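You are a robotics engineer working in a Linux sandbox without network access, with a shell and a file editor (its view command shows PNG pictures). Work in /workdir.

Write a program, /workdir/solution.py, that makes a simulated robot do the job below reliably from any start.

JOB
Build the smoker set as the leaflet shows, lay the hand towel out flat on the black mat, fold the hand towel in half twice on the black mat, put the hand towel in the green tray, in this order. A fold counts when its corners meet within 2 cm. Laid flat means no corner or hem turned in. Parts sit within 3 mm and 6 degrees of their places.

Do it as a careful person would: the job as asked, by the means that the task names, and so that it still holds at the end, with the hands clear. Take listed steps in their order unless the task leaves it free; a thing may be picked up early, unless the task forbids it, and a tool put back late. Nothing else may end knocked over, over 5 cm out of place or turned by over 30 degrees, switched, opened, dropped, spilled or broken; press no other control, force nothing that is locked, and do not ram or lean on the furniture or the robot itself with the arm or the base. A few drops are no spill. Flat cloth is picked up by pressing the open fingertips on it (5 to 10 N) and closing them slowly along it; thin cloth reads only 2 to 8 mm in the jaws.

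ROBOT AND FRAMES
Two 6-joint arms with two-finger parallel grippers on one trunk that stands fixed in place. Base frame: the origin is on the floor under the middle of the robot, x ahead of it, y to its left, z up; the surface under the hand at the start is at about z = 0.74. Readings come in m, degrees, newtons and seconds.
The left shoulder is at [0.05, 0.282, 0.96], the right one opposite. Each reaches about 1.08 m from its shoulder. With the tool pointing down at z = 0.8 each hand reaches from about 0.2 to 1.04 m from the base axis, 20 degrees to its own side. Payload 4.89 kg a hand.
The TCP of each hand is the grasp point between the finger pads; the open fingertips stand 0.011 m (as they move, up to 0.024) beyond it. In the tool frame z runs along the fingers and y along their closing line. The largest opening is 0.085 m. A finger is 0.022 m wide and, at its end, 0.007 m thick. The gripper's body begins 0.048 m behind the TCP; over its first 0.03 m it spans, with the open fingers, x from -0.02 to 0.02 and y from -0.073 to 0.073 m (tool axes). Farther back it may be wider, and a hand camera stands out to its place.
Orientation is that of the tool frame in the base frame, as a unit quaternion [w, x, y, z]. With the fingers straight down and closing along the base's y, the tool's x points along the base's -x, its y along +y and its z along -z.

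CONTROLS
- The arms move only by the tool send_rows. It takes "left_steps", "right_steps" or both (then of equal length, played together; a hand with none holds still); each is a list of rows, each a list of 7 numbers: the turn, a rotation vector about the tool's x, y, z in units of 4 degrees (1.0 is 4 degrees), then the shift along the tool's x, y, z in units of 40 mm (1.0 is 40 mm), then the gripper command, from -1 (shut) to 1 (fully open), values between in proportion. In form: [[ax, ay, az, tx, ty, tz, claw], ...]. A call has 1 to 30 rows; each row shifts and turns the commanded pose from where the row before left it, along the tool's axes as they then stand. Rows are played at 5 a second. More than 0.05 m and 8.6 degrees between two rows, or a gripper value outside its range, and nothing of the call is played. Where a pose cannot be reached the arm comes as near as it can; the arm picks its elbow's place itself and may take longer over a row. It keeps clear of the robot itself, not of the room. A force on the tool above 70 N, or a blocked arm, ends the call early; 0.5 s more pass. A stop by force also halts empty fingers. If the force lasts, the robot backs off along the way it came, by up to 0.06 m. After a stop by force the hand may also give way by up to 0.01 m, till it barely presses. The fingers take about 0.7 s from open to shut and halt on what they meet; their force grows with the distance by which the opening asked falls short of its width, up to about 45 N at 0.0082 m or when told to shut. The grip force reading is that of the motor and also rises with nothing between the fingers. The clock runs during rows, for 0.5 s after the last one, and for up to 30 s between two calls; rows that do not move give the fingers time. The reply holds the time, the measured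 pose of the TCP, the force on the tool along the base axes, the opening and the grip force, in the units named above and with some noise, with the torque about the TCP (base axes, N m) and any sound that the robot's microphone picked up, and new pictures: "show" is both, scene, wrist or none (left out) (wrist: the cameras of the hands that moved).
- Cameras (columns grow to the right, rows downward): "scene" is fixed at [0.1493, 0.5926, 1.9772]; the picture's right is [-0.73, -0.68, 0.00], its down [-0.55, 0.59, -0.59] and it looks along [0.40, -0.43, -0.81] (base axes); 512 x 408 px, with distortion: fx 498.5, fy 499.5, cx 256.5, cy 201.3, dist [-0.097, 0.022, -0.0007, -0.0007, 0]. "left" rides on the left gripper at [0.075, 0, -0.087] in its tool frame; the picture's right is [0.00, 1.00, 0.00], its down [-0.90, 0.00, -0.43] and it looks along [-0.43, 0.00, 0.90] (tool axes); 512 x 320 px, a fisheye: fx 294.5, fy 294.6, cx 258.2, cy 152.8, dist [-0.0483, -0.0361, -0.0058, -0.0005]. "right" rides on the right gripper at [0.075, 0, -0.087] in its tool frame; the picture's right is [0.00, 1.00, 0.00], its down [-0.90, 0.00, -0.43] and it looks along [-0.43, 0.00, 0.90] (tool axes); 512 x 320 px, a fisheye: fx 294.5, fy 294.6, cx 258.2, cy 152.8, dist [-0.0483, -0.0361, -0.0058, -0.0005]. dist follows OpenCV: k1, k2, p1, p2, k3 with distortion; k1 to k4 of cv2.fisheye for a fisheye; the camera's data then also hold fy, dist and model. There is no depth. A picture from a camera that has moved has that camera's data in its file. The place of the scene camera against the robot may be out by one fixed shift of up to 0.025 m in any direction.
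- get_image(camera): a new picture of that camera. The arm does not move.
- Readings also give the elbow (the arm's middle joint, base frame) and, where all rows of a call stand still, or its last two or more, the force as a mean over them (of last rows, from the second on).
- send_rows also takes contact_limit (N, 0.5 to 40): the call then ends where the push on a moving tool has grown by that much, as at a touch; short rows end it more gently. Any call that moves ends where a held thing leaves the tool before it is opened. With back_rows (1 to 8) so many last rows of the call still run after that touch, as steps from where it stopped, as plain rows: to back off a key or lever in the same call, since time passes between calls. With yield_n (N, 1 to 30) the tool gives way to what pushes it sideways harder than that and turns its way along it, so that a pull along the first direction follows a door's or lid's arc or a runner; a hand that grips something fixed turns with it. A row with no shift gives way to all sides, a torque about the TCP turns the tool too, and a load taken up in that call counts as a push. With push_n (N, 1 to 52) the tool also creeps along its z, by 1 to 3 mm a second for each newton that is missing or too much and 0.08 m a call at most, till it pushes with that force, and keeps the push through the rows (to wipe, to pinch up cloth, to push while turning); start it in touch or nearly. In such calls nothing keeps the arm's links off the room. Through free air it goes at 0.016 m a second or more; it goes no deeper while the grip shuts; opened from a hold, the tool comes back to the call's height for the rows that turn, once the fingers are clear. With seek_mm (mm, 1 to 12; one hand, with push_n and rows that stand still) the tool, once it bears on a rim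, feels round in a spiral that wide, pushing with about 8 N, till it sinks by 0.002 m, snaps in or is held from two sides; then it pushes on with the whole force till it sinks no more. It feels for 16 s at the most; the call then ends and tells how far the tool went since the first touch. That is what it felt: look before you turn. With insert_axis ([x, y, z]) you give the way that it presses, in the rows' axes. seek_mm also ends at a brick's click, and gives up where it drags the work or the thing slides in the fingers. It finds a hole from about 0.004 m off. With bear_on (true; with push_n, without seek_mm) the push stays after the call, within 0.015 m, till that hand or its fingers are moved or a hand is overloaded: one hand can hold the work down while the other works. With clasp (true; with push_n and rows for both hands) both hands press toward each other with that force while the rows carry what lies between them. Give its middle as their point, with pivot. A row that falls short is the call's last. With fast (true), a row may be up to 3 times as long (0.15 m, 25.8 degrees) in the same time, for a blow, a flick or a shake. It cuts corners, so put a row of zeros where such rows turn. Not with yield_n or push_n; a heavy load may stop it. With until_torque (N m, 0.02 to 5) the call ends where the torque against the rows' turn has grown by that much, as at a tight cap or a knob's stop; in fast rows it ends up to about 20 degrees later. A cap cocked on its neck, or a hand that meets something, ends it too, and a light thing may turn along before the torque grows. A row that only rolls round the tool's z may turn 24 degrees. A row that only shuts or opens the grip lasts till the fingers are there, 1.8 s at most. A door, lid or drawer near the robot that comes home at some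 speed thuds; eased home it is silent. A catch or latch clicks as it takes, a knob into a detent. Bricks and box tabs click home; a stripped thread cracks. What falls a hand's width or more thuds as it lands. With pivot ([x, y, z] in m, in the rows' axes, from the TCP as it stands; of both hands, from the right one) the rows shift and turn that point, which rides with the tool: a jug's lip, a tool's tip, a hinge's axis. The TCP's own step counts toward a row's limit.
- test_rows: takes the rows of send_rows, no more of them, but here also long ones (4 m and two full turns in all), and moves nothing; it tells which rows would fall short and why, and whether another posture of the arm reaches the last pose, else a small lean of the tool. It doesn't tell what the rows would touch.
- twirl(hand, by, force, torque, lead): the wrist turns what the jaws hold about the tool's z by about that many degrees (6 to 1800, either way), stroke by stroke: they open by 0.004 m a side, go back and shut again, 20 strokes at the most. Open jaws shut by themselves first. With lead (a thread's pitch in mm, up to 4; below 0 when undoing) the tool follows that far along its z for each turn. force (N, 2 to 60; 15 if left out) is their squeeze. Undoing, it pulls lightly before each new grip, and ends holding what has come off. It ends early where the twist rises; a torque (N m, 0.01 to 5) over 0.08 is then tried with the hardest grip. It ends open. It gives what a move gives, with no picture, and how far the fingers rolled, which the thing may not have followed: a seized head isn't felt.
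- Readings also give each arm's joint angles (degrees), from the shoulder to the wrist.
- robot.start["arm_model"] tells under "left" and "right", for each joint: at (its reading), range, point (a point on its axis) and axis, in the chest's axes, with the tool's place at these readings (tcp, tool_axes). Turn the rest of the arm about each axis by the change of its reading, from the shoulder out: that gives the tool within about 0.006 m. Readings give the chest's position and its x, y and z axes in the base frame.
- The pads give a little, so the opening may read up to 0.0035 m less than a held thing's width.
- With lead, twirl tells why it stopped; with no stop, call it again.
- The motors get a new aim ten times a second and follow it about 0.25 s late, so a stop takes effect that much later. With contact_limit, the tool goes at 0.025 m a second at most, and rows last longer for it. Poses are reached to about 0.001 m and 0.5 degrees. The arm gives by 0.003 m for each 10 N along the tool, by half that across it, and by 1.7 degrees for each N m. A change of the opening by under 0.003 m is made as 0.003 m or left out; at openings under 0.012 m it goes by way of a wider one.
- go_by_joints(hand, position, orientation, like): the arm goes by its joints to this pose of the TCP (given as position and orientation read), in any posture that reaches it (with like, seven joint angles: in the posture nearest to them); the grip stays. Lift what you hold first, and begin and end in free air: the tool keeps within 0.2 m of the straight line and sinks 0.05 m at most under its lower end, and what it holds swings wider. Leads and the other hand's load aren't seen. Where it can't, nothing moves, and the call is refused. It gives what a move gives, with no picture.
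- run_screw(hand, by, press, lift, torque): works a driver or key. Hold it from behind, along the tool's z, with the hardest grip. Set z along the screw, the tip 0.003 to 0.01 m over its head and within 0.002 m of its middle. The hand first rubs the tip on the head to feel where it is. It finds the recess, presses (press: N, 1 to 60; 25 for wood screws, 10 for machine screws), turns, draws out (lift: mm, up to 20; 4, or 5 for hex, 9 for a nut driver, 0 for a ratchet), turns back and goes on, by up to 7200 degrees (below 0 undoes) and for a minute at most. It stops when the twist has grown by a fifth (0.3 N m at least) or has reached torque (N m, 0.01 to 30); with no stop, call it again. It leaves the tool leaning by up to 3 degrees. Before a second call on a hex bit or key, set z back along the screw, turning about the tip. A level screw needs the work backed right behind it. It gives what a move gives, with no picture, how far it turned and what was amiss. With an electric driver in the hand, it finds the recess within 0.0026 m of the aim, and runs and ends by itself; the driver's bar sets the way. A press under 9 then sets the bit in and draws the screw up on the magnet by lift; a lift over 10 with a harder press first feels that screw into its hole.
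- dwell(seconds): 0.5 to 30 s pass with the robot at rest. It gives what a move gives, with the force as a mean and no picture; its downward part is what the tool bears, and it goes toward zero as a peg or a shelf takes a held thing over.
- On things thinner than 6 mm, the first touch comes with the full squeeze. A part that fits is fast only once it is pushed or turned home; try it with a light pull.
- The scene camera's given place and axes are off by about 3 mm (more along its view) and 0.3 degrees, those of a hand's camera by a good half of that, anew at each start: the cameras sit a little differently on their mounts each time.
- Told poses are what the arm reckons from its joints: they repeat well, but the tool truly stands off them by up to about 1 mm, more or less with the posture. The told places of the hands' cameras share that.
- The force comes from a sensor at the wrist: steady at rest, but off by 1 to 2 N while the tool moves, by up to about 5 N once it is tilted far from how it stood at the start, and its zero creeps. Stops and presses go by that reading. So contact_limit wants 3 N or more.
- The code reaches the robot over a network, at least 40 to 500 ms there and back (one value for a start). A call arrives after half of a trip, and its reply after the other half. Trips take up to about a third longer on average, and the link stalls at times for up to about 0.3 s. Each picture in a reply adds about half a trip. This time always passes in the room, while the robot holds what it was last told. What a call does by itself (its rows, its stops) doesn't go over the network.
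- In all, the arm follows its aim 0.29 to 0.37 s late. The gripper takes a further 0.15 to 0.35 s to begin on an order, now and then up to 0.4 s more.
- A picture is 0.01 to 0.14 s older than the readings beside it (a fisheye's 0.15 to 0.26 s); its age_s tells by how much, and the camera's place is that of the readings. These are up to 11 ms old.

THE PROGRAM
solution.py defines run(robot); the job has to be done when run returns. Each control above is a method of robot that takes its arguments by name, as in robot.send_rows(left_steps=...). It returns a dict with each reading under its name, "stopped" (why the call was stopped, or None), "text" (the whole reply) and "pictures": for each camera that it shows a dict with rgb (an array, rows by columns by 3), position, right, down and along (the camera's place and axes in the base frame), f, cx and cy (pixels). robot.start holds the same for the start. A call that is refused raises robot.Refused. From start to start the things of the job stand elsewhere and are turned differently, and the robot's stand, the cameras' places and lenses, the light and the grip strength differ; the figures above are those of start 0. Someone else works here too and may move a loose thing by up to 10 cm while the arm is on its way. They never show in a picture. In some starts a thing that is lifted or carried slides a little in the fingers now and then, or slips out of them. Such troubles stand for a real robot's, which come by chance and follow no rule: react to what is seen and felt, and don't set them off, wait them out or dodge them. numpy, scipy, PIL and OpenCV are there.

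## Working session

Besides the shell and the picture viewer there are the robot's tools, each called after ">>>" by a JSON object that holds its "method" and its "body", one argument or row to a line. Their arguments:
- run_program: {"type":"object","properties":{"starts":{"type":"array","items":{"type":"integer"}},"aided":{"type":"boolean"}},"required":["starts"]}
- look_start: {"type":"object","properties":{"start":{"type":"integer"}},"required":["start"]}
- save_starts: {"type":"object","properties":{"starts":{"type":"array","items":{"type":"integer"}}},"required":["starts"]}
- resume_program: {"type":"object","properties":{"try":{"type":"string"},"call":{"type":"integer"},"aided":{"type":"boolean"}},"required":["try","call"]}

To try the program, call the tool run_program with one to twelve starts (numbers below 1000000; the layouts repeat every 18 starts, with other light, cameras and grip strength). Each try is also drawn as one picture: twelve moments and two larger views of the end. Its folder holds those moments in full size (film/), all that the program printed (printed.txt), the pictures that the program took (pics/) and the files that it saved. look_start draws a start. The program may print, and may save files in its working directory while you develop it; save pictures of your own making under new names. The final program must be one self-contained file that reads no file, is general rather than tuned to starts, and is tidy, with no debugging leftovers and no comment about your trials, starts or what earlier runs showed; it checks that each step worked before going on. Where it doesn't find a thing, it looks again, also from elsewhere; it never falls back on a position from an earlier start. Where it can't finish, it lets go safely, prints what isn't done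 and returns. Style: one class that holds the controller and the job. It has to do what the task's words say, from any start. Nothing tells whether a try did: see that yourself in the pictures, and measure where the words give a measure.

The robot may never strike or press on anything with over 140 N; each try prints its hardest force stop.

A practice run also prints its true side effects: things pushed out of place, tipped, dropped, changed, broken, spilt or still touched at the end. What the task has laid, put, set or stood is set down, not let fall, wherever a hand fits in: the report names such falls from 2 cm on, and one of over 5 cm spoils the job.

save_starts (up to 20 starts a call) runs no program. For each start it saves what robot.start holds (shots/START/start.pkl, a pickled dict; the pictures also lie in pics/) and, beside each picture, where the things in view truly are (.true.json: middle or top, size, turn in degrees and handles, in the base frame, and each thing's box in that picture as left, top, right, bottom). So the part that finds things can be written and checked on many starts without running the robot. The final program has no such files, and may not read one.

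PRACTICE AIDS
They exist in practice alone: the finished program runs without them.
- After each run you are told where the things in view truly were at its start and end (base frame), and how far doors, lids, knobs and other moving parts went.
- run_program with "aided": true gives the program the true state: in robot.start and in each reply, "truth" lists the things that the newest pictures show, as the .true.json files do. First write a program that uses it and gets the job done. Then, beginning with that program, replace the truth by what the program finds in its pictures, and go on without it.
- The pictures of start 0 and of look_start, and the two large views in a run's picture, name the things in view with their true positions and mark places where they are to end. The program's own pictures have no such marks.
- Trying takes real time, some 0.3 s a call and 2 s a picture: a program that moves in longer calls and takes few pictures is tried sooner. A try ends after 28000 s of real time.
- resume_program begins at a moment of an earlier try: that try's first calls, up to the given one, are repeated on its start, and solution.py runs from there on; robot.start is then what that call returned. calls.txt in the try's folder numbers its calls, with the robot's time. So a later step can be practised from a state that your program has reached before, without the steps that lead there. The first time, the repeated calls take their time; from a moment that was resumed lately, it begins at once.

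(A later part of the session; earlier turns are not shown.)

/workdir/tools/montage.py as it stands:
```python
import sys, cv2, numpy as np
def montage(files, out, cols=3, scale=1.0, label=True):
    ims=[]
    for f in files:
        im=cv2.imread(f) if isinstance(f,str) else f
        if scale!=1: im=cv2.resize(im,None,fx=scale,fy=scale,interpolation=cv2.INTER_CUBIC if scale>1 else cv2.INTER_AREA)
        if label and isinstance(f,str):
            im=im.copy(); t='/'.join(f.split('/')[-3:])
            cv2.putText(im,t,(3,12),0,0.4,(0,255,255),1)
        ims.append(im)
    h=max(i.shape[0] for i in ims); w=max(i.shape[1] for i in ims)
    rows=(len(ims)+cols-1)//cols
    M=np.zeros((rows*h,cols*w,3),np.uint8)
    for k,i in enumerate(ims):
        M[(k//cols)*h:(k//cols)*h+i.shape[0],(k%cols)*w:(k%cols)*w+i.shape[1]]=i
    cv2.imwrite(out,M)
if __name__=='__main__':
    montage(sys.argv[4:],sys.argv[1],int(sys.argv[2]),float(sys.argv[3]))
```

View /workdir/view/b.png

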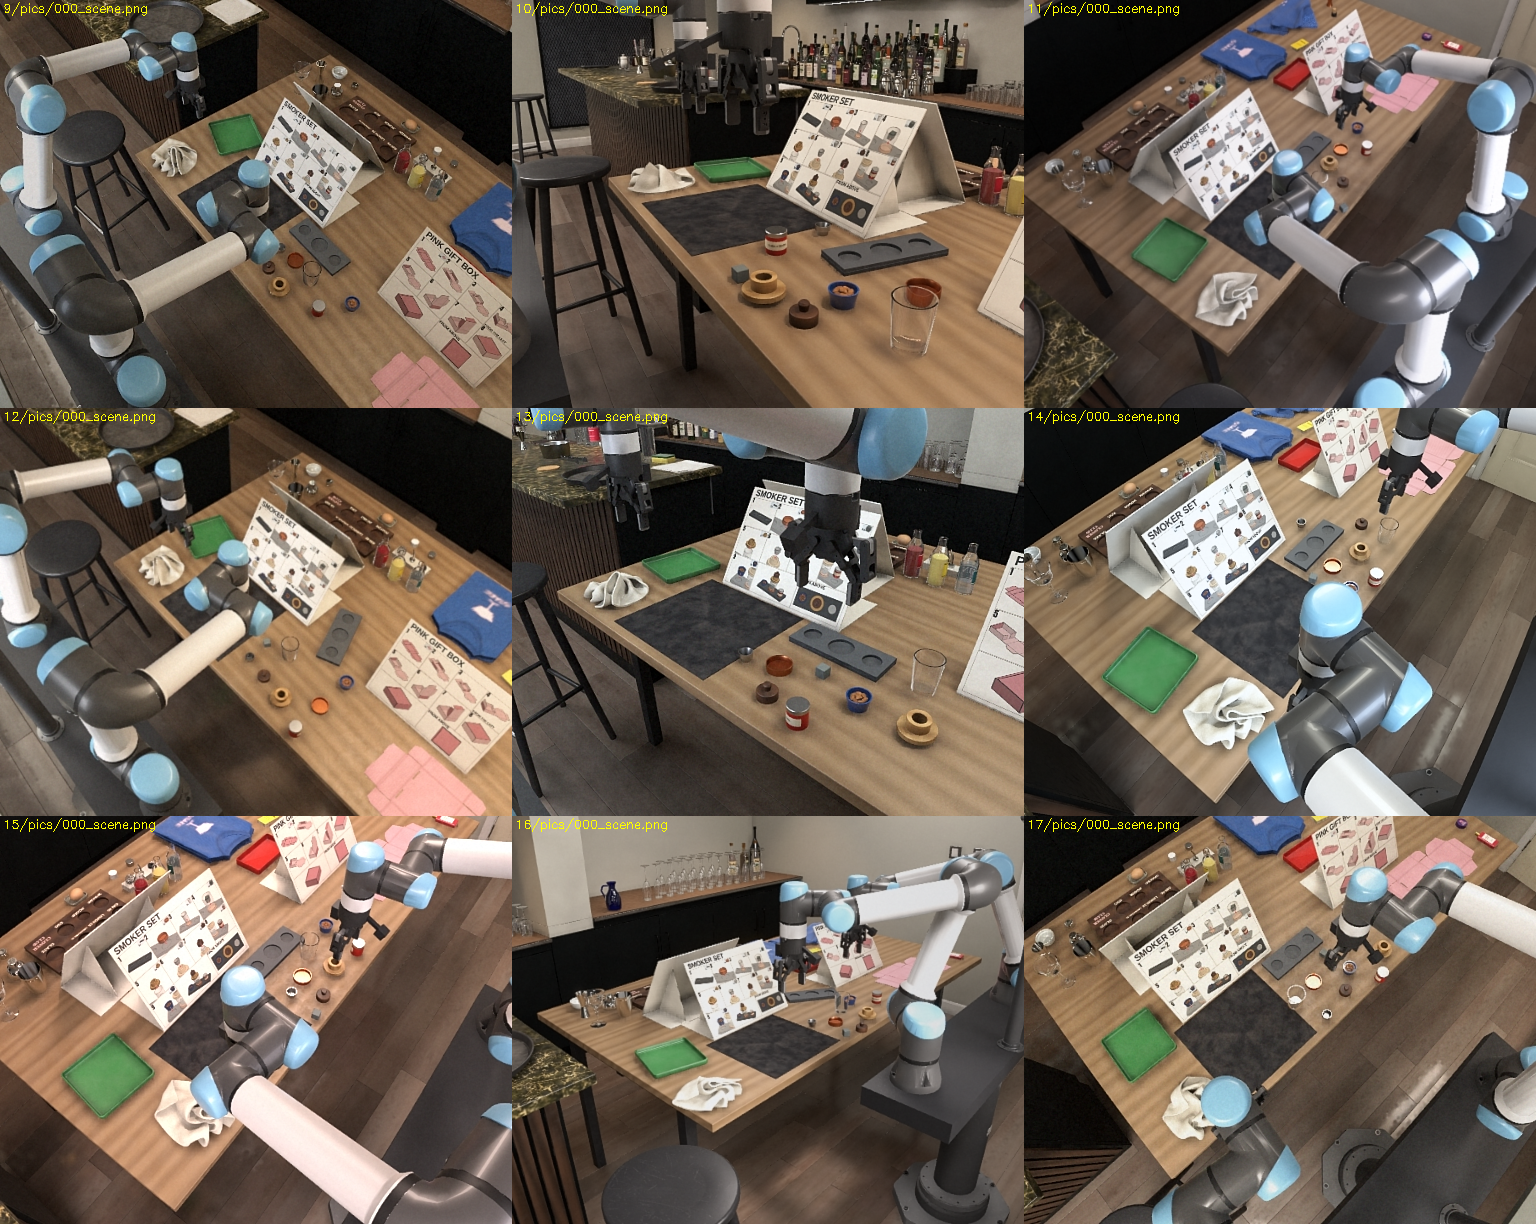

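```bash
cd /workdir; python3 - <<'E'
import json,pickle,numpy as np
from collections import defaultdict
T=defaultdict(dict)
for s in range(18):
    for c in ['scene','left','right']:
        for t in json.load(open(f'shots/{s}/pics/000_{c}.true.json'))['things']:
            T[t['name']][s]=t
for n,d in T.items():
    print(n)
    for s,t in sorted(d.items()):
        print('  ',s,{k:v for k,v in t.items() if k not in('name','box','corners')})
for s in range(18):
    d=pickle.load(open(f'shots/{s}/start.pkl','rb'))
    print(s,d['left_position'],d['right_position'],d['left_orientation'],d['right_orientation'],d['chest position'],d['chest axes'][0])
    print('     ',d['left_joint angles'],d['right_joint angles'], d['pictures']['right']['f'],d['pictures']['right']['rgb'].shape,d['pictures']['right']['model'], d['pictures']['scene']['position'],d['pictures']['scene']['f'])
E
python3 tools/montage.py view/a.png 3 1 shots/{0..11}/pics/000_right.png; python3 tools/montage.py view/b.png 3 1 shots/{0..11}/pics/000_left.png
```

```text
slate serving board
   0 {'centre': [0.844, -0.32, 0.747], 'size': [0.236, 0.09, 0.015], 'yaw': -100.0, 'tilt': 0, 'foot_top_z': [0.74, 0.755]}
   1 {'centre': [0.715, -0.29, 0.747], 'size': [0.236, 0.09, 0.015], 'yaw': -90.0, 'tilt': 0, 'foot_top_z': [0.74, 0.755]}
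   2 {'centre': [0.862, -0.326, 0.747], 'size': [0.236, 0.09, 0.015], 'yaw': -88.0, 'tilt': 0, 'foot_top_z': [0.74, 0.755]}
   3 {'centre': [0.715, -0.24, 0.747], 'size': [0.236, 0.09, 0.015], 'yaw': -90.0, 'tilt': 0, 'foot_top_z': [0.74, 0.755]}
   4 {'centre': [0.785, -0.069, 0.749], 'size': [0.236, 0.09, 0.015], 'yaw': -90.0, 'tilt': 1, 'foot_top_z': [0.74, 0.758]}
   5 {'centre': [0.878, -0.271, 0.747], 'size': [0.236, 0.09, 0.015], 'yaw': 176.0, 'tilt': 0, 'foot_top_z': [0.74, 0.755]}
   6 {'centre': [0.712, -0.296, 0.747], 'size': [0.236, 0.09, 0.015], 'yaw': -88.0, 'tilt': 0, 'foot_top_z': [0.74, 0.755]}
   7 {'centre': [0.712, -0.285, 0.747], 'size': [0.236, 0.09, 0.015], 'yaw': -90.0, 'tilt': 0, 'foot_top_z': [0.74, 0.755]}
   8 {'centre': [0.704, -0.176, 0.749], 'size': [0.236, 0.09, 0.015], 'yaw': 96.0, 'tilt': 1, 'foot_top_z': [0.74, 0.757]}
   9 {'centre': [0.815, -0.29, 0.747], 'size': [0.236, 0.09, 0.015], 'yaw': -90.0, 'tilt': 0, 'foot_top_z': [0.74, 0.755]}
   10 {'centre': [0.765, -0.371, 0.747], 'size': [0.236, 0.09, 0.015], 'yaw': -8.0, 'tilt': 0, 'foot_top_z': [0.74, 0.755]}
   11 {'centre': [0.798, -0.356, 0.747], 'size': [0.236, 0.09, 0.015], 'yaw': -91.0, 'tilt': 0, 'foot_top_z': [0.74, 0.755]}
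   12 {'centre': [0.884, -0.352, 0.747], 'size': [0.236, 0.09, 0.015], 'yaw': -159.0, 'tilt': 0, 'foot_top_z': [0.74, 0.755]}
   13 {'centre': [0.815, -0.29, 0.747], 'size': [0.236, 0.09, 0.015], 'yaw': -90.0, 'tilt': 0, 'foot_top_z': [0.74, 0.755]}
   14 {'centre': [0.881, -0.382, 0.747], 'size': [0.236, 0.09, 0.015], 'yaw': -90.0, 'tilt': 0, 'foot_top_z': [0.74, 0.755]}
   15 {'centre': [0.795, -0.292, 0.747], 'size': [0.236, 0.09, 0.015], 'yaw': -92.0, 'tilt': 0, 'foot_top_z': [0.74, 0.755]}
   16 {'centre': [0.77, 0.006, 0.747], 'size': [0.236, 0.09, 0.015], 'yaw': 57.0, 'tilt': 0, 'foot_top_z': [0.74, 0.755]}
   17 {'centre': [0.865, -0.29, 0.747], 'size': [0.236, 0.09, 0.015], 'yaw': -90.0, 'tilt': 0, 'foot_top_z': [0.74, 0.755]}
copper coaster
   0 {'centre': [0.674, -0.216, 0.748], 'size': [0.059, 0.059, 0.016], 'yaw': 95.0, 'tilt': 0, 'foot_top_z': [0.74, 0.756]}
   1 {'centre': [0.554, -0.232, 0.748], 'size': [0.059, 0.059, 0.016], 'yaw': -7.0, 'tilt': 0, 'foot_top_z': [0.74, 0.756]}
   2 {'centre': [0.746, -0.263, 0.748], 'size': [0.059, 0.059, 0.016], 'yaw': -89.0, 'tilt': 0, 'foot_top_z': [0.74, 0.756]}
   3 {'centre': [0.625, -0.453, 0.748], 'size': [0.059, 0.059, 0.016], 'yaw': 21.0, 'tilt': 0, 'foot_top_z': [0.74, 0.756]}
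   4 {'centre': [0.617, -0.142, 0.748], 'size': [0.059, 0.059, 0.016], 'yaw': 33.0, 'tilt': 0, 'foot_top_z': [0.74, 0.756]}
   5 {'centre': [0.653, -0.49, 0.748], 'size': [0.059, 0.059, 0.016], 'yaw': -102.0, 'tilt': 0, 'foot_top_z': [0.74, 0.756]}
   6 {'centre': [0.608, -0.217, 0.748], 'size': [0.059, 0.059, 0.016], 'yaw': -95.0, 'tilt': 0, 'foot_top_z': [0.74, 0.756]}
   7 {'centre': [0.479, -0.243, 0.748], 'size': [0.059, 0.059, 0.016], 'yaw': 157.0, 'tilt': 0, 'foot_top_z': [0.74, 0.756]}
   8 {'centre': [0.573, -0.208, 0.748], 'size': [0.059, 0.059, 0.016], 'yaw': 89.0, 'tilt': 0, 'foot_top_z': [0.74, 0.756]}
   9 {'centre': [0.708, -0.284, 0.748], 'size': [0.059, 0.059, 0.016], 'yaw': -101.0, 'tilt': 0, 'foot_top_z': [0.74, 0.756]}
   10 {'centre': [0.716, -0.515, 0.748], 'size': [0.059, 0.059, 0.016], 'yaw': 155.0, 'tilt': 0, 'foot_top_z': [0.74, 0.756]}
   11 {'centre': [0.694, -0.453, 0.748], 'size': [0.059, 0.059, 0.016], 'yaw': -166.0, 'tilt': 0, 'foot_top_z': [0.74, 0.756]}
   12 {'centre': [0.628, -0.497, 0.748], 'size': [0.059, 0.059, 0.016], 'yaw': -176.0, 'tilt': 0, 'foot_top_z': [0.74, 0.756]}
   13 {'centre': [0.673, -0.226, 0.748], 'size': [0.059, 0.059, 0.016], 'yaw': -164.0, 'tilt': 0, 'foot_top_z': [0.74, 0.756]}
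   14 {'centre': [0.778, -0.332, 0.748], 'size': [0.059, 0.059, 0.016], 'yaw': 63.0, 'tilt': 0, 'foot_top_z': [0.74, 0.756]}
   15 {'centre': [0.658, -0.265, 0.748], 'size': [0.059, 0.059, 0.016], 'yaw': -91.0, 'tilt': 0, 'foot_top_z': [0.74, 0.756]}
   16 {'centre': [0.533, 0.16, 0.748], 'size': [0.059, 0.059, 0.016], 'yaw': -117.0, 'tilt': 0, 'foot_top_z': [0.74, 0.756]}
   17 {'centre': [0.726, -0.259, 0.748], 'size': [0.059, 0.059, 0.016], 'yaw': -129.0, 'tilt': 0, 'foot_top_z': [0.74, 0.756]}
small whisky glass
   0 {'centre': [0.725, -0.334, 0.78], 'size': [0.062, 0.062, 0.08], 'yaw': -87.0, 'tilt': 0, 'foot_top_z': [0.74, 0.82]}
   1 {'centre': [0.595, -0.525, 0.78], 'size': [0.062, 0.062, 0.08], 'yaw': 121.0, 'tilt': 0, 'foot_top_z': [0.74, 0.82]}
   2 {'centre': [0.717, -0.341, 0.78], 'size': [0.062, 0.062, 0.08], 'yaw': -92.0, 'tilt': 0, 'foot_top_z': [0.74, 0.82]}
   3 {'centre': [0.588, -0.261, 0.78], 'size': [0.062, 0.062, 0.08], 'yaw': 154.0, 'tilt': 0, 'foot_top_z': [0.74, 0.82]}
   4 {'centre': [0.593, -0.475, 0.78], 'size': [0.062, 0.062, 0.08], 'yaw': -13.0, 'tilt': 0, 'foot_top_z': [0.74, 0.82]}
   5 {'centre': [0.667, -0.308, 0.78], 'size': [0.062, 0.062, 0.08], 'yaw': -58.0, 'tilt': 0, 'foot_top_z': [0.74, 0.82]}
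   6 {'centre': [0.591, -0.353, 0.78], 'size': [0.062, 0.062, 0.08], 'yaw': -80.0, 'tilt': 0, 'foot_top_z': [0.74, 0.82]}
   7 {'centre': [0.579, -0.366, 0.78], 'size': [0.062, 0.062, 0.08], 'yaw': 156.0, 'tilt': 0, 'foot_top_z': [0.74, 0.82]}
   8 {'centre': [0.478, -0.148, 0.78], 'size': [0.062, 0.062, 0.08], 'yaw': 54.0, 'tilt': 0, 'foot_top_z': [0.74, 0.82]}
   9 {'centre': [0.7, -0.373, 0.78], 'size': [0.062, 0.062, 0.08], 'yaw': -81.0, 'tilt': 0, 'foot_top_z': [0.74, 0.82]}
   10 {'centre': [0.59, -0.609, 0.78], 'size': [0.062, 0.062, 0.08], 'yaw': 153.0, 'tilt': 0, 'foot_top_z': [0.74, 0.82]}
   11 {'centre': [0.65, -0.225, 0.78], 'size': [0.062, 0.062, 0.08], 'yaw': 82.0, 'tilt': 0, 'foot_top_z': [0.74, 0.82]}
   12 {'centre': [0.69, -0.285, 0.78], 'size': [0.062, 0.062, 0.08], 'yaw': -88.0, 'tilt': 0, 'foot_top_z': [0.74, 0.82]}
   13 {'centre': [0.815, -0.493, 0.78], 'size': [0.062, 0.062, 0.08], 'yaw': 119.0, 'tilt': 0, 'foot_top_z': [0.74, 0.82]}
   14 {'centre': [0.7, -0.552, 0.78], 'size': [0.062, 0.062, 0.08], 'yaw': 53.0, 'tilt': 0, 'foot_top_z': [0.74, 0.82]}
   15 {'centre': [0.697, -0.359, 0.78], 'size': [0.062, 0.062, 0.08], 'yaw': -95.0, 'tilt': 0, 'foot_top_z': [0.74, 0.82]}
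   16 {'centre': [0.58, 0.053, 0.78], 'size': [0.062, 0.062, 0.08], 'yaw': -103.0, 'tilt': 0, 'foot_top_z': [0.74, 0.82]}
   17 {'centre': [0.714, -0.156, 0.781], 'size': [0.062, 0.062, 0.08], 'yaw': 4.0, 'tilt': 3, 'foot_top_z': [0.74, 0.823]}
grey chilling stone
   0 {'centre': [0.605, -0.462, 0.752], 'size': [0.024, 0.024, 0.024], 'yaw': -10.0, 'tilt': 0, 'foot_top_z': [0.74, 0.764]}
   1 {'centre': [0.455, -0.248, 0.752], 'size': [0.024, 0.024, 0.024], 'yaw': -104.0, 'tilt': 0, 'foot_top_z': [0.74, 0.764]}
   2 {'centre': [0.593, -0.289, 0.752], 'size': [0.024, 0.024, 0.024], 'yaw': 101.0, 'tilt': 0, 'foot_top_z': [0.74, 0.764]}
   3 {'centre': [0.431, -0.188, 0.752], 'size': [0.024, 0.024, 0.024], 'yaw': -177.0, 'tilt': 0, 'foot_top_z': [0.74, 0.764]}
   4 {'centre': [0.691, -0.111, 0.752], 'size': [0.024, 0.024, 0.024], 'yaw': 100.0, 'tilt': 0, 'foot_top_z': [0.74, 0.764]}
   5 {'centre': [0.668, -0.154, 0.752], 'size': [0.024, 0.024, 0.024], 'yaw': 57.0, 'tilt': 0, 'foot_top_z': [0.74, 0.764]}
   6 {'centre': [0.577, -0.439, 0.752], 'size': [0.024, 0.024, 0.024], 'yaw': 26.0, 'tilt': 0, 'foot_top_z': [0.74, 0.764]}
   7 {'centre': [0.434, -0.368, 0.752], 'size': [0.024, 0.024, 0.024], 'yaw': 95.0, 'tilt': 0, 'foot_top_z': [0.74, 0.764]}
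   8 {'centre': [0.637, -0.403, 0.752], 'size': [0.024, 0.024, 0.024], 'yaw': 1.0, 'tilt': 0, 'foot_top_z': [0.74, 0.764]}
   9 {'centre': [0.612, -0.19, 0.752], 'size': [0.024, 0.024, 0.024], 'yaw': -55.0, 'tilt': 0, 'foot_top_z': [0.74, 0.764]}
   10 {'centre': [0.476, -0.317, 0.752], 'size': [0.024, 0.024, 0.024], 'yaw': 0.0, 'tilt': 0, 'foot_top_z': [0.74, 0.764]}
   11 {'centre': [0.524, -0.204, 0.752], 'size': [0.024, 0.024, 0.024], 'yaw': -21.0, 'tilt': 0, 'foot_top_z': [0.74, 0.764]}
   12 {'centre': [0.664, -0.197, 0.752], 'size': [0.024, 0.024, 0.024], 'yaw': -123.0, 'tilt': 0, 'foot_top_z': [0.74, 0.764]}
   13 {'centre': [0.716, -0.311, 0.752], 'size': [0.024, 0.024, 0.024], 'yaw': -93.0, 'tilt': 0, 'foot_top_z': [0.74, 0.764]}
   14 {'centre': [0.799, -0.247, 0.753], 'size': [0.024, 0.024, 0.024], 'yaw': -73.0, 'tilt': 4, 'foot_top_z': [0.74, 0.766]}
   15 {'centre': [0.542, -0.167, 0.752], 'size': [0.024, 0.024, 0.024], 'yaw': 12.0, 'tilt': 0, 'foot_top_z': [0.74, 0.764]}
   16 {'centre': [0.444, 0.217, 0.752], 'size': [0.024, 0.024, 0.024], 'yaw': 55.0, 'tilt': 0, 'foot_top_z': [0.74, 0.764]}
   17 {'centre': [0.783, -0.37, 0.752], 'size': [0.024, 0.024, 0.024], 'yaw': 7.0, 'tilt': 0, 'foot_top_z': [0.74, 0.764]}
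oak smoker top
   0 {'centre': [0.637, -0.341, 0.759], 'size': [0.072, 0.07, 0.038], 'yaw': -89.0, 'tilt': 0, 'foot_top_z': [0.74, 0.778]}
   1 {'centre': [0.506, -0.389, 0.759], 'size': [0.072, 0.07, 0.038], 'yaw': 176.0, 'tilt': 0, 'foot_top_z': [0.74, 0.778]}
   2 {'centre': [0.614, -0.398, 0.759], 'size': [0.072, 0.07, 0.038], 'yaw': -170.0, 'tilt': 0, 'foot_top_z': [0.74, 0.778]}
   3 {'centre': [0.475, -0.27, 0.759], 'size': [0.072, 0.07, 0.038], 'yaw': -100.0, 'tilt': 0, 'foot_top_z': [0.74, 0.778]}
   4 {'centre': [0.589, -0.272, 0.759], 'size': [0.072, 0.07, 0.038], 'yaw': 49.0, 'tilt': 0, 'foot_top_z': [0.74, 0.778]}
   5 {'centre': [0.524, -0.256, 0.759], 'size': [0.072, 0.07, 0.038], 'yaw': -106.0, 'tilt': 0, 'foot_top_z': [0.74, 0.778]}
   6 {'centre': [0.479, -0.335, 0.759], 'size': [0.072, 0.07, 0.038], 'yaw': -20.0, 'tilt': 0, 'foot_top_z': [0.74, 0.778]}
   7 {'centre': [0.566, -0.494, 0.759], 'size': [0.072, 0.07, 0.038], 'yaw': 24.0, 'tilt': 0, 'foot_top_z': [0.74, 0.778]}
   8 {'centre': [0.474, -0.269, 0.759], 'size': [0.072, 0.07, 0.038], 'yaw': -80.0, 'tilt': 0, 'foot_top_z': [0.74, 0.778]}
   9 {'centre': [0.595, -0.332, 0.759], 'size': [0.072, 0.07, 0.038], 'yaw': -104.0, 'tilt': 0, 'foot_top_z': [0.74, 0.778]}
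   10 {'centre': [0.484, -0.387, 0.759], 'size': [0.072, 0.07, 0.038], 'yaw': -10.0, 'tilt': 0, 'foot_top_z': [0.74, 0.778]}
   11 {'centre': [0.687, -0.355, 0.759], 'size': [0.072, 0.07, 0.038], 'yaw': 78.0, 'tilt': 0, 'foot_top_z': [0.74, 0.778]}
   12 {'centre': [0.552, -0.388, 0.759], 'size': [0.072, 0.07, 0.038], 'yaw': 113.0, 'tilt': 0, 'foot_top_z': [0.74, 0.778]}
   13 {'centre': [0.691, -0.537, 0.759], 'size': [0.072, 0.07, 0.038], 'yaw': -68.0, 'tilt': 0, 'foot_top_z': [0.74, 0.778]}
   14 {'centre': [0.736, -0.438, 0.759], 'size': [0.072, 0.07, 0.038], 'yaw': 116.0, 'tilt': 0, 'foot_top_z': [0.74, 0.778]}
   15 {'centre': [0.597, -0.361, 0.759], 'size': [0.072, 0.07, 0.038], 'yaw': 136.0, 'tilt': 0, 'foot_top_z': [0.74, 0.778]}
   16 {'centre': [0.471, 0.025, 0.759], 'size': [0.072, 0.07, 0.038], 'yaw': -79.0, 'tilt': 0, 'foot_top_z': [0.74, 0.778]}
   17 {'centre': [0.642, -0.547, 0.759], 'size': [0.072, 0.07, 0.038], 'yaw': -94.0, 'tilt': 0, 'foot_top_z': [0.74, 0.778]}
steel chip basket
   0 {'centre': [0.73, -0.151, 0.751], 'size': [0.033, 0.033, 0.023], 'yaw': -5.0, 'tilt': 0, 'foot_top_z': [0.74, 0.763]}
   1 {'centre': [0.62, -0.174, 0.751], 'size': [0.033, 0.033, 0.023], 'yaw': 91.0, 'tilt': 0, 'foot_top_z': [0.74, 0.763]}
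   2 {'centre': [0.767, -0.196, 0.752], 'size': [0.033, 0.033, 0.023], 'yaw': 42.0, 'tilt': 6, 'foot_top_z': [0.739, 0.766]}
   3 {'centre': [0.589, -0.18, 0.751], 'size': [0.033, 0.033, 0.023], 'yaw': -142.0, 'tilt': 0, 'foot_top_z': [0.74, 0.763]}
   4 {'centre': [0.538, -0.082, 0.751], 'size': [0.033, 0.033, 0.023], 'yaw': -166.0, 'tilt': 0, 'foot_top_z': [0.74, 0.763]}
   5 {'centre': [0.521, -0.162, 0.751], 'size': [0.033, 0.033, 0.023], 'yaw': -16.0, 'tilt': 0, 'foot_top_z': [0.74, 0.763]}
   6 {'centre': [0.58, -0.149, 0.751], 'size': [0.033, 0.033, 0.023], 'yaw': 73.0, 'tilt': 0, 'foot_top_z': [0.74, 0.763]}
   7 {'centre': [0.624, -0.19, 0.751], 'size': [0.033, 0.033, 0.023], 'yaw': 3.0, 'tilt': 0, 'foot_top_z': [0.74, 0.763]}
   8 {'centre': [0.598, -0.322, 0.751], 'size': [0.033, 0.033, 0.023], 'yaw': 105.0, 'tilt': 0, 'foot_top_z': [0.74, 0.763]}
   9 {'centre': [0.696, -0.216, 0.751], 'size': [0.033, 0.033, 0.023], 'yaw': -91.0, 'tilt': 0, 'foot_top_z': [0.74, 0.763]}
   10 {'centre': [0.721, -0.22, 0.751], 'size': [0.033, 0.033, 0.023], 'yaw': 45.0, 'tilt': 0, 'foot_top_z': [0.74, 0.763]}
   11 {'centre': [0.732, -0.199, 0.751], 'size': [0.033, 0.033, 0.023], 'yaw': -128.0, 'tilt': 0, 'foot_top_z': [0.74, 0.763]}
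   12 {'centre': [0.576, -0.203, 0.751], 'size': [0.033, 0.033, 0.023], 'yaw': 143.0, 'tilt': 0, 'foot_top_z': [0.74, 0.763]}
   13 {'centre': [0.649, -0.149, 0.751], 'size': [0.033, 0.033, 0.023], 'yaw': 52.0, 'tilt': 0, 'foot_top_z': [0.74, 0.763]}
   14 {'centre': [0.977, -0.433, 0.751], 'size': [0.033, 0.033, 0.023], 'yaw': 72.0, 'tilt': 0, 'foot_top_z': [0.74, 0.763]}
   15 {'centre': [0.647, -0.187, 0.751], 'size': [0.033, 0.033, 0.023], 'yaw': -152.0, 'tilt': 0, 'foot_top_z': [0.74, 0.763]}
   16 {'centre': [0.589, 0.239, 0.751], 'size': [0.033, 0.033, 0.023], 'yaw': -37.0, 'tilt': 0, 'foot_top_z': [0.74, 0.763]}
   17 {'centre': [0.605, -0.199, 0.751], 'size': [0.033, 0.033, 0.023], 'yaw': 120.0, 'tilt': 0, 'foot_top_z': [0.74, 0.763]}
walnut smoker lid
   0 {'centre': [0.593, -0.198, 0.757], 'size': [0.045, 0.044, 0.034], 'yaw': 5.0, 'tilt': 0, 'foot_top_z': [0.74, 0.774]}
   1 {'centre': [0.468, -0.184, 0.757], 'size': [0.045, 0.044, 0.034], 'yaw': -123.0, 'tilt': 0, 'foot_top_z': [0.74, 0.774]}
   2 {'centre': [0.654, -0.226, 0.757], 'size': [0.045, 0.044, 0.034], 'yaw': -107.0, 'tilt': 0, 'foot_top_z': [0.74, 0.774]}
   3 {'centre': [0.52, -0.502, 0.757], 'size': [0.045, 0.044, 0.034], 'yaw': -2.0, 'tilt': 0, 'foot_top_z': [0.74, 0.774]}
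   4 {'centre': [0.81, -0.243, 0.757], 'size': [0.045, 0.044, 0.034], 'yaw': -149.0, 'tilt': 0, 'foot_top_z': [0.74, 0.774]}
   5 {'centre': [0.696, -0.221, 0.757], 'size': [0.045, 0.044, 0.034], 'yaw': -175.0, 'tilt': 0, 'foot_top_z': [0.74, 0.774]}
   6 {'centre': [0.508, -0.231, 0.757], 'size': [0.045, 0.044, 0.034], 'yaw': 60.0, 'tilt': 0, 'foot_top_z': [0.74, 0.774]}
   7 {'centre': [0.527, -0.165, 0.757], 'size': [0.045, 0.044, 0.034], 'yaw': 2.0, 'tilt': 0, 'foot_top_z': [0.74, 0.774]}
   8 {'centre': [0.74, -0.378, 0.757], 'size': [0.045, 0.044, 0.034], 'yaw': -24.0, 'tilt': 0, 'foot_top_z': [0.74, 0.774]}
   9 {'centre': [0.615, -0.249, 0.757], 'size': [0.045, 0.044, 0.034], 'yaw': -177.0, 'tilt': 0, 'foot_top_z': [0.74, 0.774]}
   10 {'centre': [0.501, -0.48, 0.757], 'size': [0.045, 0.044, 0.034], 'yaw': 171.0, 'tilt': 0, 'foot_top_z': [0.74, 0.774]}
   11 {'centre': [0.594, -0.31, 0.757], 'size': [0.045, 0.044, 0.034], 'yaw': 152.0, 'tilt': 0, 'foot_top_z': [0.74, 0.774]}
< truncated lines 128-158 >
...28], 'yaw': 30.0, 'tilt': 0, 'foot_top_z': [0.74, 0.768]}
   5 {'centre': [0.535, -0.502, 0.754], 'size': [0.05, 0.05, 0.028], 'yaw': -54.0, 'tilt': 0, 'foot_top_z': [0.74, 0.768]}
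   6 {'centre': [0.479, -0.453, 0.754], 'size': [0.05, 0.05, 0.028], 'yaw': 84.0, 'tilt': 0, 'foot_top_z': [0.74, 0.768]}
   7 {'centre': [0.814, -0.392, 0.754], 'size': [0.05, 0.05, 0.028], 'yaw': -18.0, 'tilt': 0, 'foot_top_z': [0.74, 0.768]}
   8 {'centre': [0.446, -0.413, 0.754], 'size': [0.05, 0.05, 0.028], 'yaw': 43.0, 'tilt': 0, 'foot_top_z': [0.74, 0.768]}
   9 {'centre': [0.744, -0.532, 0.754], 'size': [0.05, 0.05, 0.028], 'yaw': 78.0, 'tilt': 0, 'foot_top_z': [0.74, 0.768]}
   10 {'centre': [0.582, -0.471, 0.754], 'size': [0.05, 0.05, 0.028], 'yaw': 29.0, 'tilt': 0, 'foot_top_z': [0.74, 0.768]}
   11 {'centre': [0.703, -0.596, 0.754], 'size': [0.05, 0.05, 0.028], 'yaw': 30.0, 'tilt': 0, 'foot_top_z': [0.74, 0.768]}
   12 {'centre': [0.753, -0.5, 0.754], 'size': [0.05, 0.05, 0.028], 'yaw': -118.0, 'tilt': 0, 'foot_top_z': [0.74, 0.768]}
   13 {'centre': [0.683, -0.418, 0.754], 'size': [0.05, 0.05, 0.028], 'yaw': -74.0, 'tilt': 0, 'foot_top_z': [0.74, 0.768]}
   14 {'centre': [0.679, -0.278, 0.754], 'size': [0.05, 0.05, 0.028], 'yaw': -69.0, 'tilt': 0, 'foot_top_z': [0.74, 0.768]}
   15 {'centre': [0.713, -0.497, 0.754], 'size': [0.05, 0.05, 0.028], 'yaw': 43.0, 'tilt': 0, 'foot_top_z': [0.74, 0.768]}
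   16 {'centre': [0.602, -0.045, 0.754], 'size': [0.05, 0.05, 0.028], 'yaw': 64.0, 'tilt': 0, 'foot_top_z': [0.74, 0.768]}
   17 {'centre': [0.673, -0.39, 0.754], 'size': [0.05, 0.05, 0.028], 'yaw': -5.0, 'tilt': 0, 'foot_top_z': [0.74, 0.768]}
hand towel
   0 {'centre': [0.672, 0.35, 0.757], 'top_z': 0.805, 'own_corners': [[0.653, 0.395, 0.743], [0.581, 0.327, 0.745], [0.612, 0.242, 0.75], [0.725, 0.366, 0.769]], 'lies_open': 0.41}
   1 {'centre': [0.52, 0.378, 0.757], 'top_z': 0.795, 'own_corners': [[0.501, 0.424, 0.743], [0.434, 0.347, 0.746], [0.456, 0.289, 0.754], [0.533, 0.421, 0.775]], 'lies_open': 0.35}
   2 {'centre': [0.677, 0.318, 0.758], 'top_z': 0.798, 'own_corners': [[0.659, 0.368, 0.743], [0.591, 0.289, 0.745], [0.609, 0.237, 0.757], [0.694, 0.359, 0.775]], 'lies_open': 0.35}
   3 {'centre': [0.547, 0.412, 0.757], 'top_z': 0.802, 'own_corners': [[0.526, 0.46, 0.743], [0.464, 0.377, 0.745], [0.496, 0.312, 0.746], [0.558, 0.456, 0.775]], 'lies_open': 0.36}
   4 {'centre': [0.614, 0.477, 0.757], 'top_z': 0.797, 'own_corners': [[0.578, 0.515, 0.743], [0.543, 0.418, 0.746], [0.585, 0.372, 0.759], [0.614, 0.525, 0.771]], 'lies_open': 0.36}
   5 {'centre': [0.575, 0.369, 0.759], 'top_z': 0.806, 'own_corners': [[0.541, 0.411, 0.743], [0.504, 0.304, 0.745], [0.534, 0.269, 0.767], [0.71, 0.448, 0.743]], 'lies_open': 0.41}
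   6 {'centre': [0.497, 0.345, 0.757], 'top_z': 0.801, 'own_corners': [[0.492, 0.396, 0.743], [0.407, 0.337, 0.745], [0.409, 0.271, 0.752], [0.522, 0.385, 0.77]], 'lies_open': 0.36}
   7 {'centre': [0.516, 0.329, 0.76], 'top_z': 0.797, 'own_corners': [[0.492, 0.374, 0.743], [0.446, 0.267, 0.746], [0.474, 0.233, 0.772], [0.505, 0.372, 0.772]], 'lies_open': 0.3}
   8 {'centre': [0.529, 0.44, 0.758], 'top_z': 0.793, 'own_corners': [[0.492, 0.495, 0.743], [0.465, 0.381, 0.746], [0.482, 0.342, 0.749], [0.544, 0.464, 0.762]], 'lies_open': 0.38}
   9 {'centre': [0.625, 0.39, 0.758], 'top_z': 0.807, 'own_corners': [[0.586, 0.431, 0.743], [0.553, 0.33, 0.746], [0.598, 0.286, 0.763], [0.625, 0.436, 0.767]], 'lies_open': 0.36}
   10 {'centre': [0.524, 0.324, 0.757], 'top_z': 0.803, 'own_corners': [[0.517, 0.374, 0.743], [0.431, 0.309, 0.746], [0.433, 0.258, 0.75], [0.575, 0.325, 0.768]], 'lies_open': 0.39}
   11 {'centre': [0.622, 0.328, 0.757], 'top_z': 0.802, 'own_corners': [[0.588, 0.371, 0.743], [0.549, 0.275, 0.745], [0.602, 0.21, 0.76], [0.622, 0.375, 0.769]], 'lies_open': 0.38}
   12 {'centre': [0.592, 0.36, 0.757], 'top_z': 0.799, 'own_corners': [[0.569, 0.405, 0.743], [0.505, 0.326, 0.746], [0.531, 0.271, 0.76], [0.604, 0.407, 0.764]], 'lies_open': 0.36}
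   13 {'centre': [0.624, 0.362, 0.758], 'top_z': 0.808, 'own_corners': [[0.601, 0.412, 0.743], [0.537, 0.327, 0.746], [0.565, 0.273, 0.761], [0.639, 0.408, 0.762]], 'lies_open': 0.35}
   14 {'centre': [0.72, 0.244, 0.758], 'top_z': 0.804, 'own_corners': [[0.715, 0.298, 0.743], [0.631, 0.235, 0.745], [0.635, 0.164, 0.753], [0.748, 0.276, 0.783]], 'lies_open': 0.37}
   15 {'centre': [0.624, 0.294, 0.757], 'top_z': 0.805, 'own_corners': [[0.605, 0.339, 0.743], [0.533, 0.271, 0.745], [0.564, 0.188, 0.751], [0.682, 0.302, 0.77]], 'lies_open': 0.4}
   16 {'centre': [0.523, 0.826, 0.757], 'top_z': 0.798, 'own_corners': [[0.487, 0.865, 0.743], [0.453, 0.765, 0.745], [0.491, 0.723, 0.763], [0.521, 0.874, 0.767]], 'lies_open': 0.35}
   17 {'centre': [0.677, 0.328, 0.759], 'top_z': 0.794, 'own_corners': [[0.643, 0.384, 0.743], [0.618, 0.267, 0.747], [0.636, 0.225, 0.749], [0.682, 0.338, 0.781]], 'lies_open': 0.36}
black mat
   0 {'top': [0.755, 0.045, 0.742], 'size': [0.356, 0.336], 'yaw': -90.0}
   1 {'top': [0.605, 0.045, 0.742], 'size': [0.356, 0.336], 'yaw': -90.0}
   2 {'top': [0.755, -0.005, 0.742], 'size': [0.356, 0.336], 'yaw': -90.0}
   3 {'top': [0.605, 0.095, 0.742], 'size': [0.356, 0.336], 'yaw': -90.0}
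   4 {'top': [0.705, 0.145, 0.742], 'size': [0.356, 0.336], 'yaw': -90.0}
   5 {'top': [0.655, 0.095, 0.742], 'size': [0.356, 0.336], 'yaw': -90.0}
   6 {'top': [0.605, 0.045, 0.742], 'size': [0.356, 0.336], 'yaw': -90.0}
   7 {'top': [0.605, 0.045, 0.742], 'size': [0.356, 0.336], 'yaw': -90.0}
   8 {'top': [0.605, 0.095, 0.742], 'size': [0.356, 0.336], 'yaw': -90.0}
   9 {'top': [0.705, 0.045, 0.742], 'size': [0.356, 0.336], 'yaw': -90.0}
   10 {'top': [0.605, -0.005, 0.742], 'size': [0.356, 0.336], 'yaw': -90.0}
   11 {'top': [0.705, -0.005, 0.742], 'size': [0.356, 0.336], 'yaw': -90.0}
   12 {'top': [0.655, 0.045, 0.742], 'size': [0.356, 0.336], 'yaw': -90.0}
   13 {'top': [0.705, 0.045, 0.742], 'size': [0.356, 0.336], 'yaw': -90.0}
   14 {'top': [0.805, -0.055, 0.742], 'size': [0.356, 0.336], 'yaw': -90.0}
   15 {'top': [0.705, 0.045, 0.742], 'size': [0.356, 0.336], 'yaw': -90.0}
   16 {'top': [0.605, 0.445, 0.742], 'size': [0.356, 0.336], 'yaw': -90.0}
   17 {'top': [0.755, 0.045, 0.742], 'size': [0.356, 0.336], 'yaw': -90.0}
tray
   0 {'top': [0.905, 0.388, 0.744], 'size': [0.187, 0.187], 'yaw': -88.0}
   1 {'top': [0.798, 0.36, 0.744], 'size': [0.187, 0.187], 'yaw': -81.0}
   2 {'top': [0.91, 0.304, 0.744], 'size': [0.187, 0.187], 'yaw': -88.0}
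   3 {'top': [0.767, 0.407, 0.744], 'size': [0.187, 0.187], 'yaw': -86.0}
   4 {'top': [0.864, 0.478, 0.744], 'size': [0.187, 0.187], 'yaw': -81.0}
   5 {'top': [0.857, 0.421, 0.744], 'size': [0.187, 0.187], 'yaw': -79.0}
   6 {'top': [0.769, 0.365, 0.744], 'size': [0.187, 0.187], 'yaw': -80.0}
   7 {'top': [0.752, 0.368, 0.744], 'size': [0.187, 0.187], 'yaw': -90.0}
   8 {'top': [0.786, 0.426, 0.744], 'size': [0.187, 0.187], 'yaw': -89.0}
   9 {'top': [0.906, 0.345, 0.744], 'size': [0.187, 0.187], 'yaw': -109.0}
   10 {'top': [0.764, 0.328, 0.744], 'size': [0.187, 0.187], 'yaw': -96.0}
   11 {'top': [0.907, 0.307, 0.744], 'size': [0.187, 0.187], 'yaw': -84.0}
   12 {'top': [0.841, 0.362, 0.744], 'size': [0.187, 0.187], 'yaw': -107.0}
   13 {'top': [0.87, 0.373, 0.744], 'size': [0.187, 0.187], 'yaw': -99.0}
   14 {'top': [0.976, 0.28, 0.744], 'size': [0.187, 0.187], 'yaw': -83.0}
   15 {'top': [0.904, 0.358, 0.744], 'size': [0.187, 0.187], 'yaw': -96.0}
   16 {'top': [0.787, 0.773, 0.744], 'size': [0.187, 0.187], 'yaw': -105.0}
   17 {'top': [0.972, 0.338, 0.744], 'size': [0.187, 0.187], 'yaw': -92.0}
green tray
   0 {'centre': [0.905, 0.388, 0.75], 'size': [0.195, 0.195, 0.02], 'yaw': -88.0, 'tilt': 0, 'foot_top_z': [0.74, 0.76]}
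   1 {'centre': [0.798, 0.36, 0.75], 'size': [0.195, 0.195, 0.02], 'yaw': -81.0, 'tilt': 0, 'foot_top_z': [0.74, 0.76]}
   3 {'centre': [0.767, 0.407, 0.75], 'size': [0.195, 0.195, 0.02], 'yaw': -86.0, 'tilt': 0, 'foot_top_z': [0.74, 0.76]}
   4 {'centre': [0.864, 0.478, 0.75], 'size': [0.195, 0.195, 0.02], 'yaw': -81.0, 'tilt': 0, 'foot_top_z': [0.74, 0.76]}
   5 {'centre': [0.857, 0.421, 0.75], 'size': [0.195, 0.195, 0.02], 'yaw': -79.0, 'tilt': 0, 'foot_top_z': [0.74, 0.76]}
   6 {'centre': [0.769, 0.365, 0.75], 'size': [0.195, 0.195, 0.02], 'yaw': -80.0, 'tilt': 0, 'foot_top_z': [0.74, 0.76]}
   7 {'centre': [0.752, 0.368, 0.75], 'size': [0.195, 0.195, 0.02], 'yaw': -90.0, 'tilt': 0, 'foot_top_z': [0.74, 0.76]}
   8 {'centre': [0.786, 0.426, 0.75], 'size': [0.195, 0.195, 0.02], 'yaw': -89.0, 'tilt': 0, 'foot_top_z': [0.74, 0.76]}
   9 {'centre': [0.906, 0.345, 0.75], 'size': [0.195, 0.195, 0.02], 'yaw': -109.0, 'tilt': 0, 'foot_top_z': [0.74, 0.76]}
   10 {'centre': [0.764, 0.328, 0.75], 'size': [0.195, 0.195, 0.02], 'yaw': -96.0, 'tilt': 0, 'foot_top_z': [0.74, 0.76]}
   12 {'centre': [0.841, 0.362, 0.75], 'size': [0.195, 0.195, 0.02], 'yaw': -107.0, 'tilt': 0, 'foot_top_z': [0.74, 0.76]}
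leaflet
   1 {'centre': [0.874, -0.03, 0.873], 'size': [0.42, 0.193, 0.265], 'yaw': -90.0, 'tilt': 0, 'foot_top_z': [0.74, 1.005]}
   3 {'centre': [0.874, 0.02, 0.873], 'size': [0.42, 0.193, 0.265], 'yaw': -90.0, 'tilt': 0, 'foot_top_z': [0.74, 1.005]}
   6 {'centre': [0.874, -0.03, 0.873], 'size': [0.42, 0.193, 0.265], 'yaw': -90.0, 'tilt': 0, 'foot_top_z': [0.74, 1.005]}
   7 {'centre': [0.874, -0.03, 0.873], 'size': [0.42, 0.193, 0.265], 'yaw': -90.0, 'tilt': 0, 'foot_top_z': [0.74, 1.005]}
   8 {'centre': [0.874, 0.02, 0.873], 'size': [0.42, 0.193, 0.265], 'yaw': -90.0, 'tilt': 0, 'foot_top_z': [0.74, 1.005]}
   10 {'centre': [0.874, -0.08, 0.873], 'size': [0.42, 0.193, 0.265], 'yaw': -90.0, 'tilt': 0, 'foot_top_z': [0.74, 1.005]}
0 [0.6518, 0.2431, 0.9947] [0.6731, -0.4118, 1.0793] [-0.001, 0.001, 1.0, 0.0] [0.001, 0.0, 1.0, -0.002] [-0.0001, 0.0, 0.96] [1.0, -0.0002, 0.0]
      [4.1, 18.1, 0.0, 90.8, 108.8, 89.9, 4.0] [-11.8, 14.9, 0.0, 82.3, 97.3, 90.2, -11.8] 294.5 (320, 512, 3) fisheye [0.1493 0.5926 1.9772] 498.5
1 [0.6419, 0.197, 1.0389] [0.6703, -0.3304, 1.0734] [0.0, 0.0, 1.0, 0.0] [0.001, 0.0, 1.0, -0.001] [0.0001, -0.0, 0.9601] [1.0, -0.0002, 0.0]
      [8.5, 17.2, 0.0, 85.3, 102.5, 90.0, 8.5] [-4.1, 15.5, 0.0, 82.4, 98.0, 90.0, -4.1] 294.5 (320, 512, 3) fisheye [ 0.1682 -0.7626  1.4616] 415.5
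2 [0.5478, 0.1217, 1.0326] [0.5959, -0.3728, 0.9866] [0.001, 0.001, 1.0, 0.0] [0.0, 0.0, 1.0, 0.0] [-0.0001, 0.0, 0.9599] [1.0, 0.0, 0.0]
      [17.9, 10.5, 0.0, 94.8, 105.4, 90.1, 17.8] [-9.4, 8.1, 0.0, 104.7, 112.8, 90.0, -9.4] 294.5 (320, 512, 3) fisheye [-0.0214 -1.6706  2.3126] 498.5
3 [0.5331, 0.1734, 1.0147] [0.6578, -0.3632, 1.0762] [0.0, 0.0, 1.0, 0.0] [0.0, 0.0, 1.0, -0.002] [-0.0001, -0.0, 0.9599] [1.0, -0.0002, 0.0]
      [13.0, 6.1, 0.0, 102.6, 108.7, 90.0, 13.0] [-7.4, 13.2, 0.0, 84.9, 98.2, 90.2, -7.4] 294.5 (320, 512, 3) fisheye [ 0.1378 -0.0414  2.1879] 498.5
4 [0.5697, 0.3639, 0.9847] [0.5564, -0.25, 1.0673] [-0.001, 0.001, 1.0, 0.0] [0.0, 0.0, 1.0, 0.0] [0.0, 0.0, 0.96] [1.0, -0.0002, 0.0]
      [-8.9, 4.8, 0.0, 108.7, 113.5, 90.0, -8.9] [4.1, 3.0, 0.0, 98.0, 101.0, 90.0, 4.2] 294.5 (320, 512, 3) fisheye [0.1879 0.8776 1.8807] 498.5
5 [0.5977, 0.2662, 1.0397] [0.5258, -0.1929, 1.0518] [0.0, 0.0, 1.0, 0.0] [0.0, -0.002, 1.0, 0.0] [-0.0001, -0.0, 0.9599] [1.0, -0.0002, 0.0]
      [2.1, 8.6, 0.0, 96.0, 104.6, 90.0, 2.1] [11.0, 2.6, 0.0, 100.8, 103.4, 90.0, 10.8] 294.5 (320, 512, 3) fisheye [ 0.0169 -0.6247  1.3955] 443.6
6 [0.6432, 0.2476, 0.9912] [0.5918, -0.2622, 1.0355] [0.0, 0.0, 1.0, 0.0] [0.0, 0.0, 1.0, 0.0] [-0.0, 0.0001, 0.9599] [1.0, -0.0002, 0.0]
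      [3.7, 17.0, 0.0, 92.8, 109.8, 90.0, 3.7] [2.6, 8.1, 0.0, 97.1, 105.2, 90.0, 2.6] 294.5 (320, 512, 3) fisheye [ 0.3094 -0.8854  1.4045] 405.0
7 [0.5987, 0.2005, 1.0118] [0.6238, -0.3092, 1.0328] [0.0, 0.0, 1.0, 0.0] [0.001, -0.001, 1.0, 0.0] [-0.0001, -0.0001, 0.96] [1.0, -0.0002, 0.0]
      [8.8, 12.6, 0.0, 95.4, 108.1, 90.0, 8.8] [-2.4, 10.9, 0.0, 94.3, 105.3, 90.0, -2.5] 294.5 (320, 512, 3) fisheye [ 0.068  -0.6605  1.445 ] 498.5
8 [0.5591, 0.327, 0.98] [0.537, -0.1622, 0.9998] [0.0, 0.0, 1.0, 0.0] [0.0, 0.0, 1.0, 0.0] [-0.0002, 0.0, 0.9599] [1.0, -0.0002, 0.0]
      [-4.8, 4.4, 0.0, 110.0, 114.4, 90.0, -4.8] [14.1, 7.9, 0.0, 102.9, 110.9, 90.0, 14.1] 294.5 (320, 512, 3) fisheye [0.0353 0.9722 2.2526] 498.5
9 [0.6946, 0.2982, 1.0523] [0.5315, -0.2816, 1.065] [0.001, 0.0, 1.0, 0.0] [0.0, 0.0, 1.0, 0.0] [-0.0001, -0.0, 0.9599] [1.0, -0.0002, 0.0]
      [-1.1, 20.0, 0.0, 79.6, 99.6, 90.0, -1.1] [0.5, -1.5, 0.0, 103.0, 101.5, 90.0, 0.5] 294.5 (320, 512, 3) fisheye [ 0.067  -0.9135  2.2796] 498.5
10 [0.5549, 0.0802, 0.991] [0.4667, -0.368, 1.0262] [0.0, 0.0, 1.0, 0.0] [0.0, 0.0, 1.0, 0.0] [0.0002, 0.0001, 0.96] [1.0, 0.0, 0.0]
      [21.6, 16.0, 0.0, 94.2, 110.3, 90.0, 21.6] [-11.8, -12.1, 0.0, 118.0, 105.8, 90.0, -11.7] 294.5 (320, 512, 3) fisheye [ 0.1555 -0.9981  1.1478] 477.7
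11 [0.5434, 0.1361, 0.9894] [0.6455, -0.3756, 0.9934] [-0.001, 0.0, 1.0, 0.001] [0.0, 0.0, 1.0, 0.0] [-0.0001, 0.0002, 0.9601] [1.0, 0.0, 0.0]
      [16.6, 11.0, 0.0, 100.8, 111.7, 90.1, 16.6] [-8.9, 14.2, 0.0, 96.2, 110.4, 90.0, -8.9] 294.5 (320, 512, 3) fisheye [0.0531 0.847  2.1949] 498.5
12 [0.5916, 0.1679, 1.0645] [0.5196, -0.2119, 1.0614] [-0.001, 0.001, 1.0, 0.0] [0.001, 0.0, 1.0, 0.0] [-0.0001, 0.0001, 0.9599] [1.0, -0.0002, 0.0]
      [12.2, 11.8, 0.0, 88.4, 100.2, 90.0, 12.1] [9.0, 0.4, 0.0, 101.7, 102.1, 90.0, 9.0] 294.5 (320, 512, 3) fisheye [-0.0064 -0.8954  2.2752] 498.5
13 [0.5864, 0.1384, 1.0155] [0.5951, -0.3856, 1.0176] [0.0, 0.0, 1.0, -0.001] [0.001, 0.0, 1.0, -0.002] [0.0001, -0.0002, 0.96] [1.0, -0.0002, 0.0]
      [15.1, 14.5, 0.0, 92.4, 106.9, 89.9, 15.1] [-10.7, 6.3, 0.0, 102.0, 108.4, 90.2, -10.7] 294.5 (320, 512, 3) fisheye [ 0.1011 -0.7226  1.315 ] 428.4
14 [0.5388, 0.1534, 0.9952] [0.6587, -0.3673, 1.0554] [0.0, 0.0, 1.0, 0.0] [0.001, 0.0, 1.0, -0.001] [-0.0, 0.0, 0.9598] [1.0, -0.0002, 0.0]
      [14.9, 9.0, 0.0, 102.3, 111.3, 90.0, 14.9] [-7.8, 13.8, 0.0, 87.3, 101.2, 90.1, -7.8] 294.5 (320, 512, 3) fisheye [0.4382 0.3847 1.6602] 362.8
15 [0.5191, 0.2114, 1.0282] [0.5161, -0.2183, 1.0331] [-0.001, 0.0, 1.0, 0.0] [-0.001, 0.0, 1.0, 0.0] [0.0001, -0.0, 0.96] [1.0, -0.0002, 0.0]
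      [9.0, 1.5, 0.0, 105.5, 106.9, 90.0, 9.0] [8.3, 0.6, 0.0, 105.7, 106.2, 90.0, 8.3] 294.5 (320, 512, 3) fisheye [0.2151 0.6107 1.9684] 479.3
16 [0.416, 0.5769, 1.0555] [0.5601, 0.0292, 0.9951] [0.0, 0.0, 1.0, 0.0] [0.001, 0.0, 1.0, 0.0] [-0.0001, 0.0, 0.96] [1.0, 0.0, 0.0]
      [-43.9, -16.5, 0.0, 116.7, 100.3, 90.0, -43.9] [30.4, 25.3, 0.0, 80.6, 105.9, 90.0, 30.4] 294.5 (320, 512, 3) fisheye [-0.4681  1.6332  1.6032] 498.5
17 [0.5144, 0.2223, 1.0455] [0.6378, -0.248, 1.0447] [0.0, 0.0, 1.0, 0.0] [0.0, 0.0, 1.0, 0.0] [-0.0001, -0.0001, 0.96] [1.0, -0.0002, 0.0]
      [7.8, -0.4, 0.0, 104.8, 104.4, 90.0, 7.8] [3.8, 14.3, 0.0, 88.2, 102.5, 90.0, 3.7] 294.5 (320, 512, 3) fisheye [0.4113 0.1911 1.8495] 340.0
```

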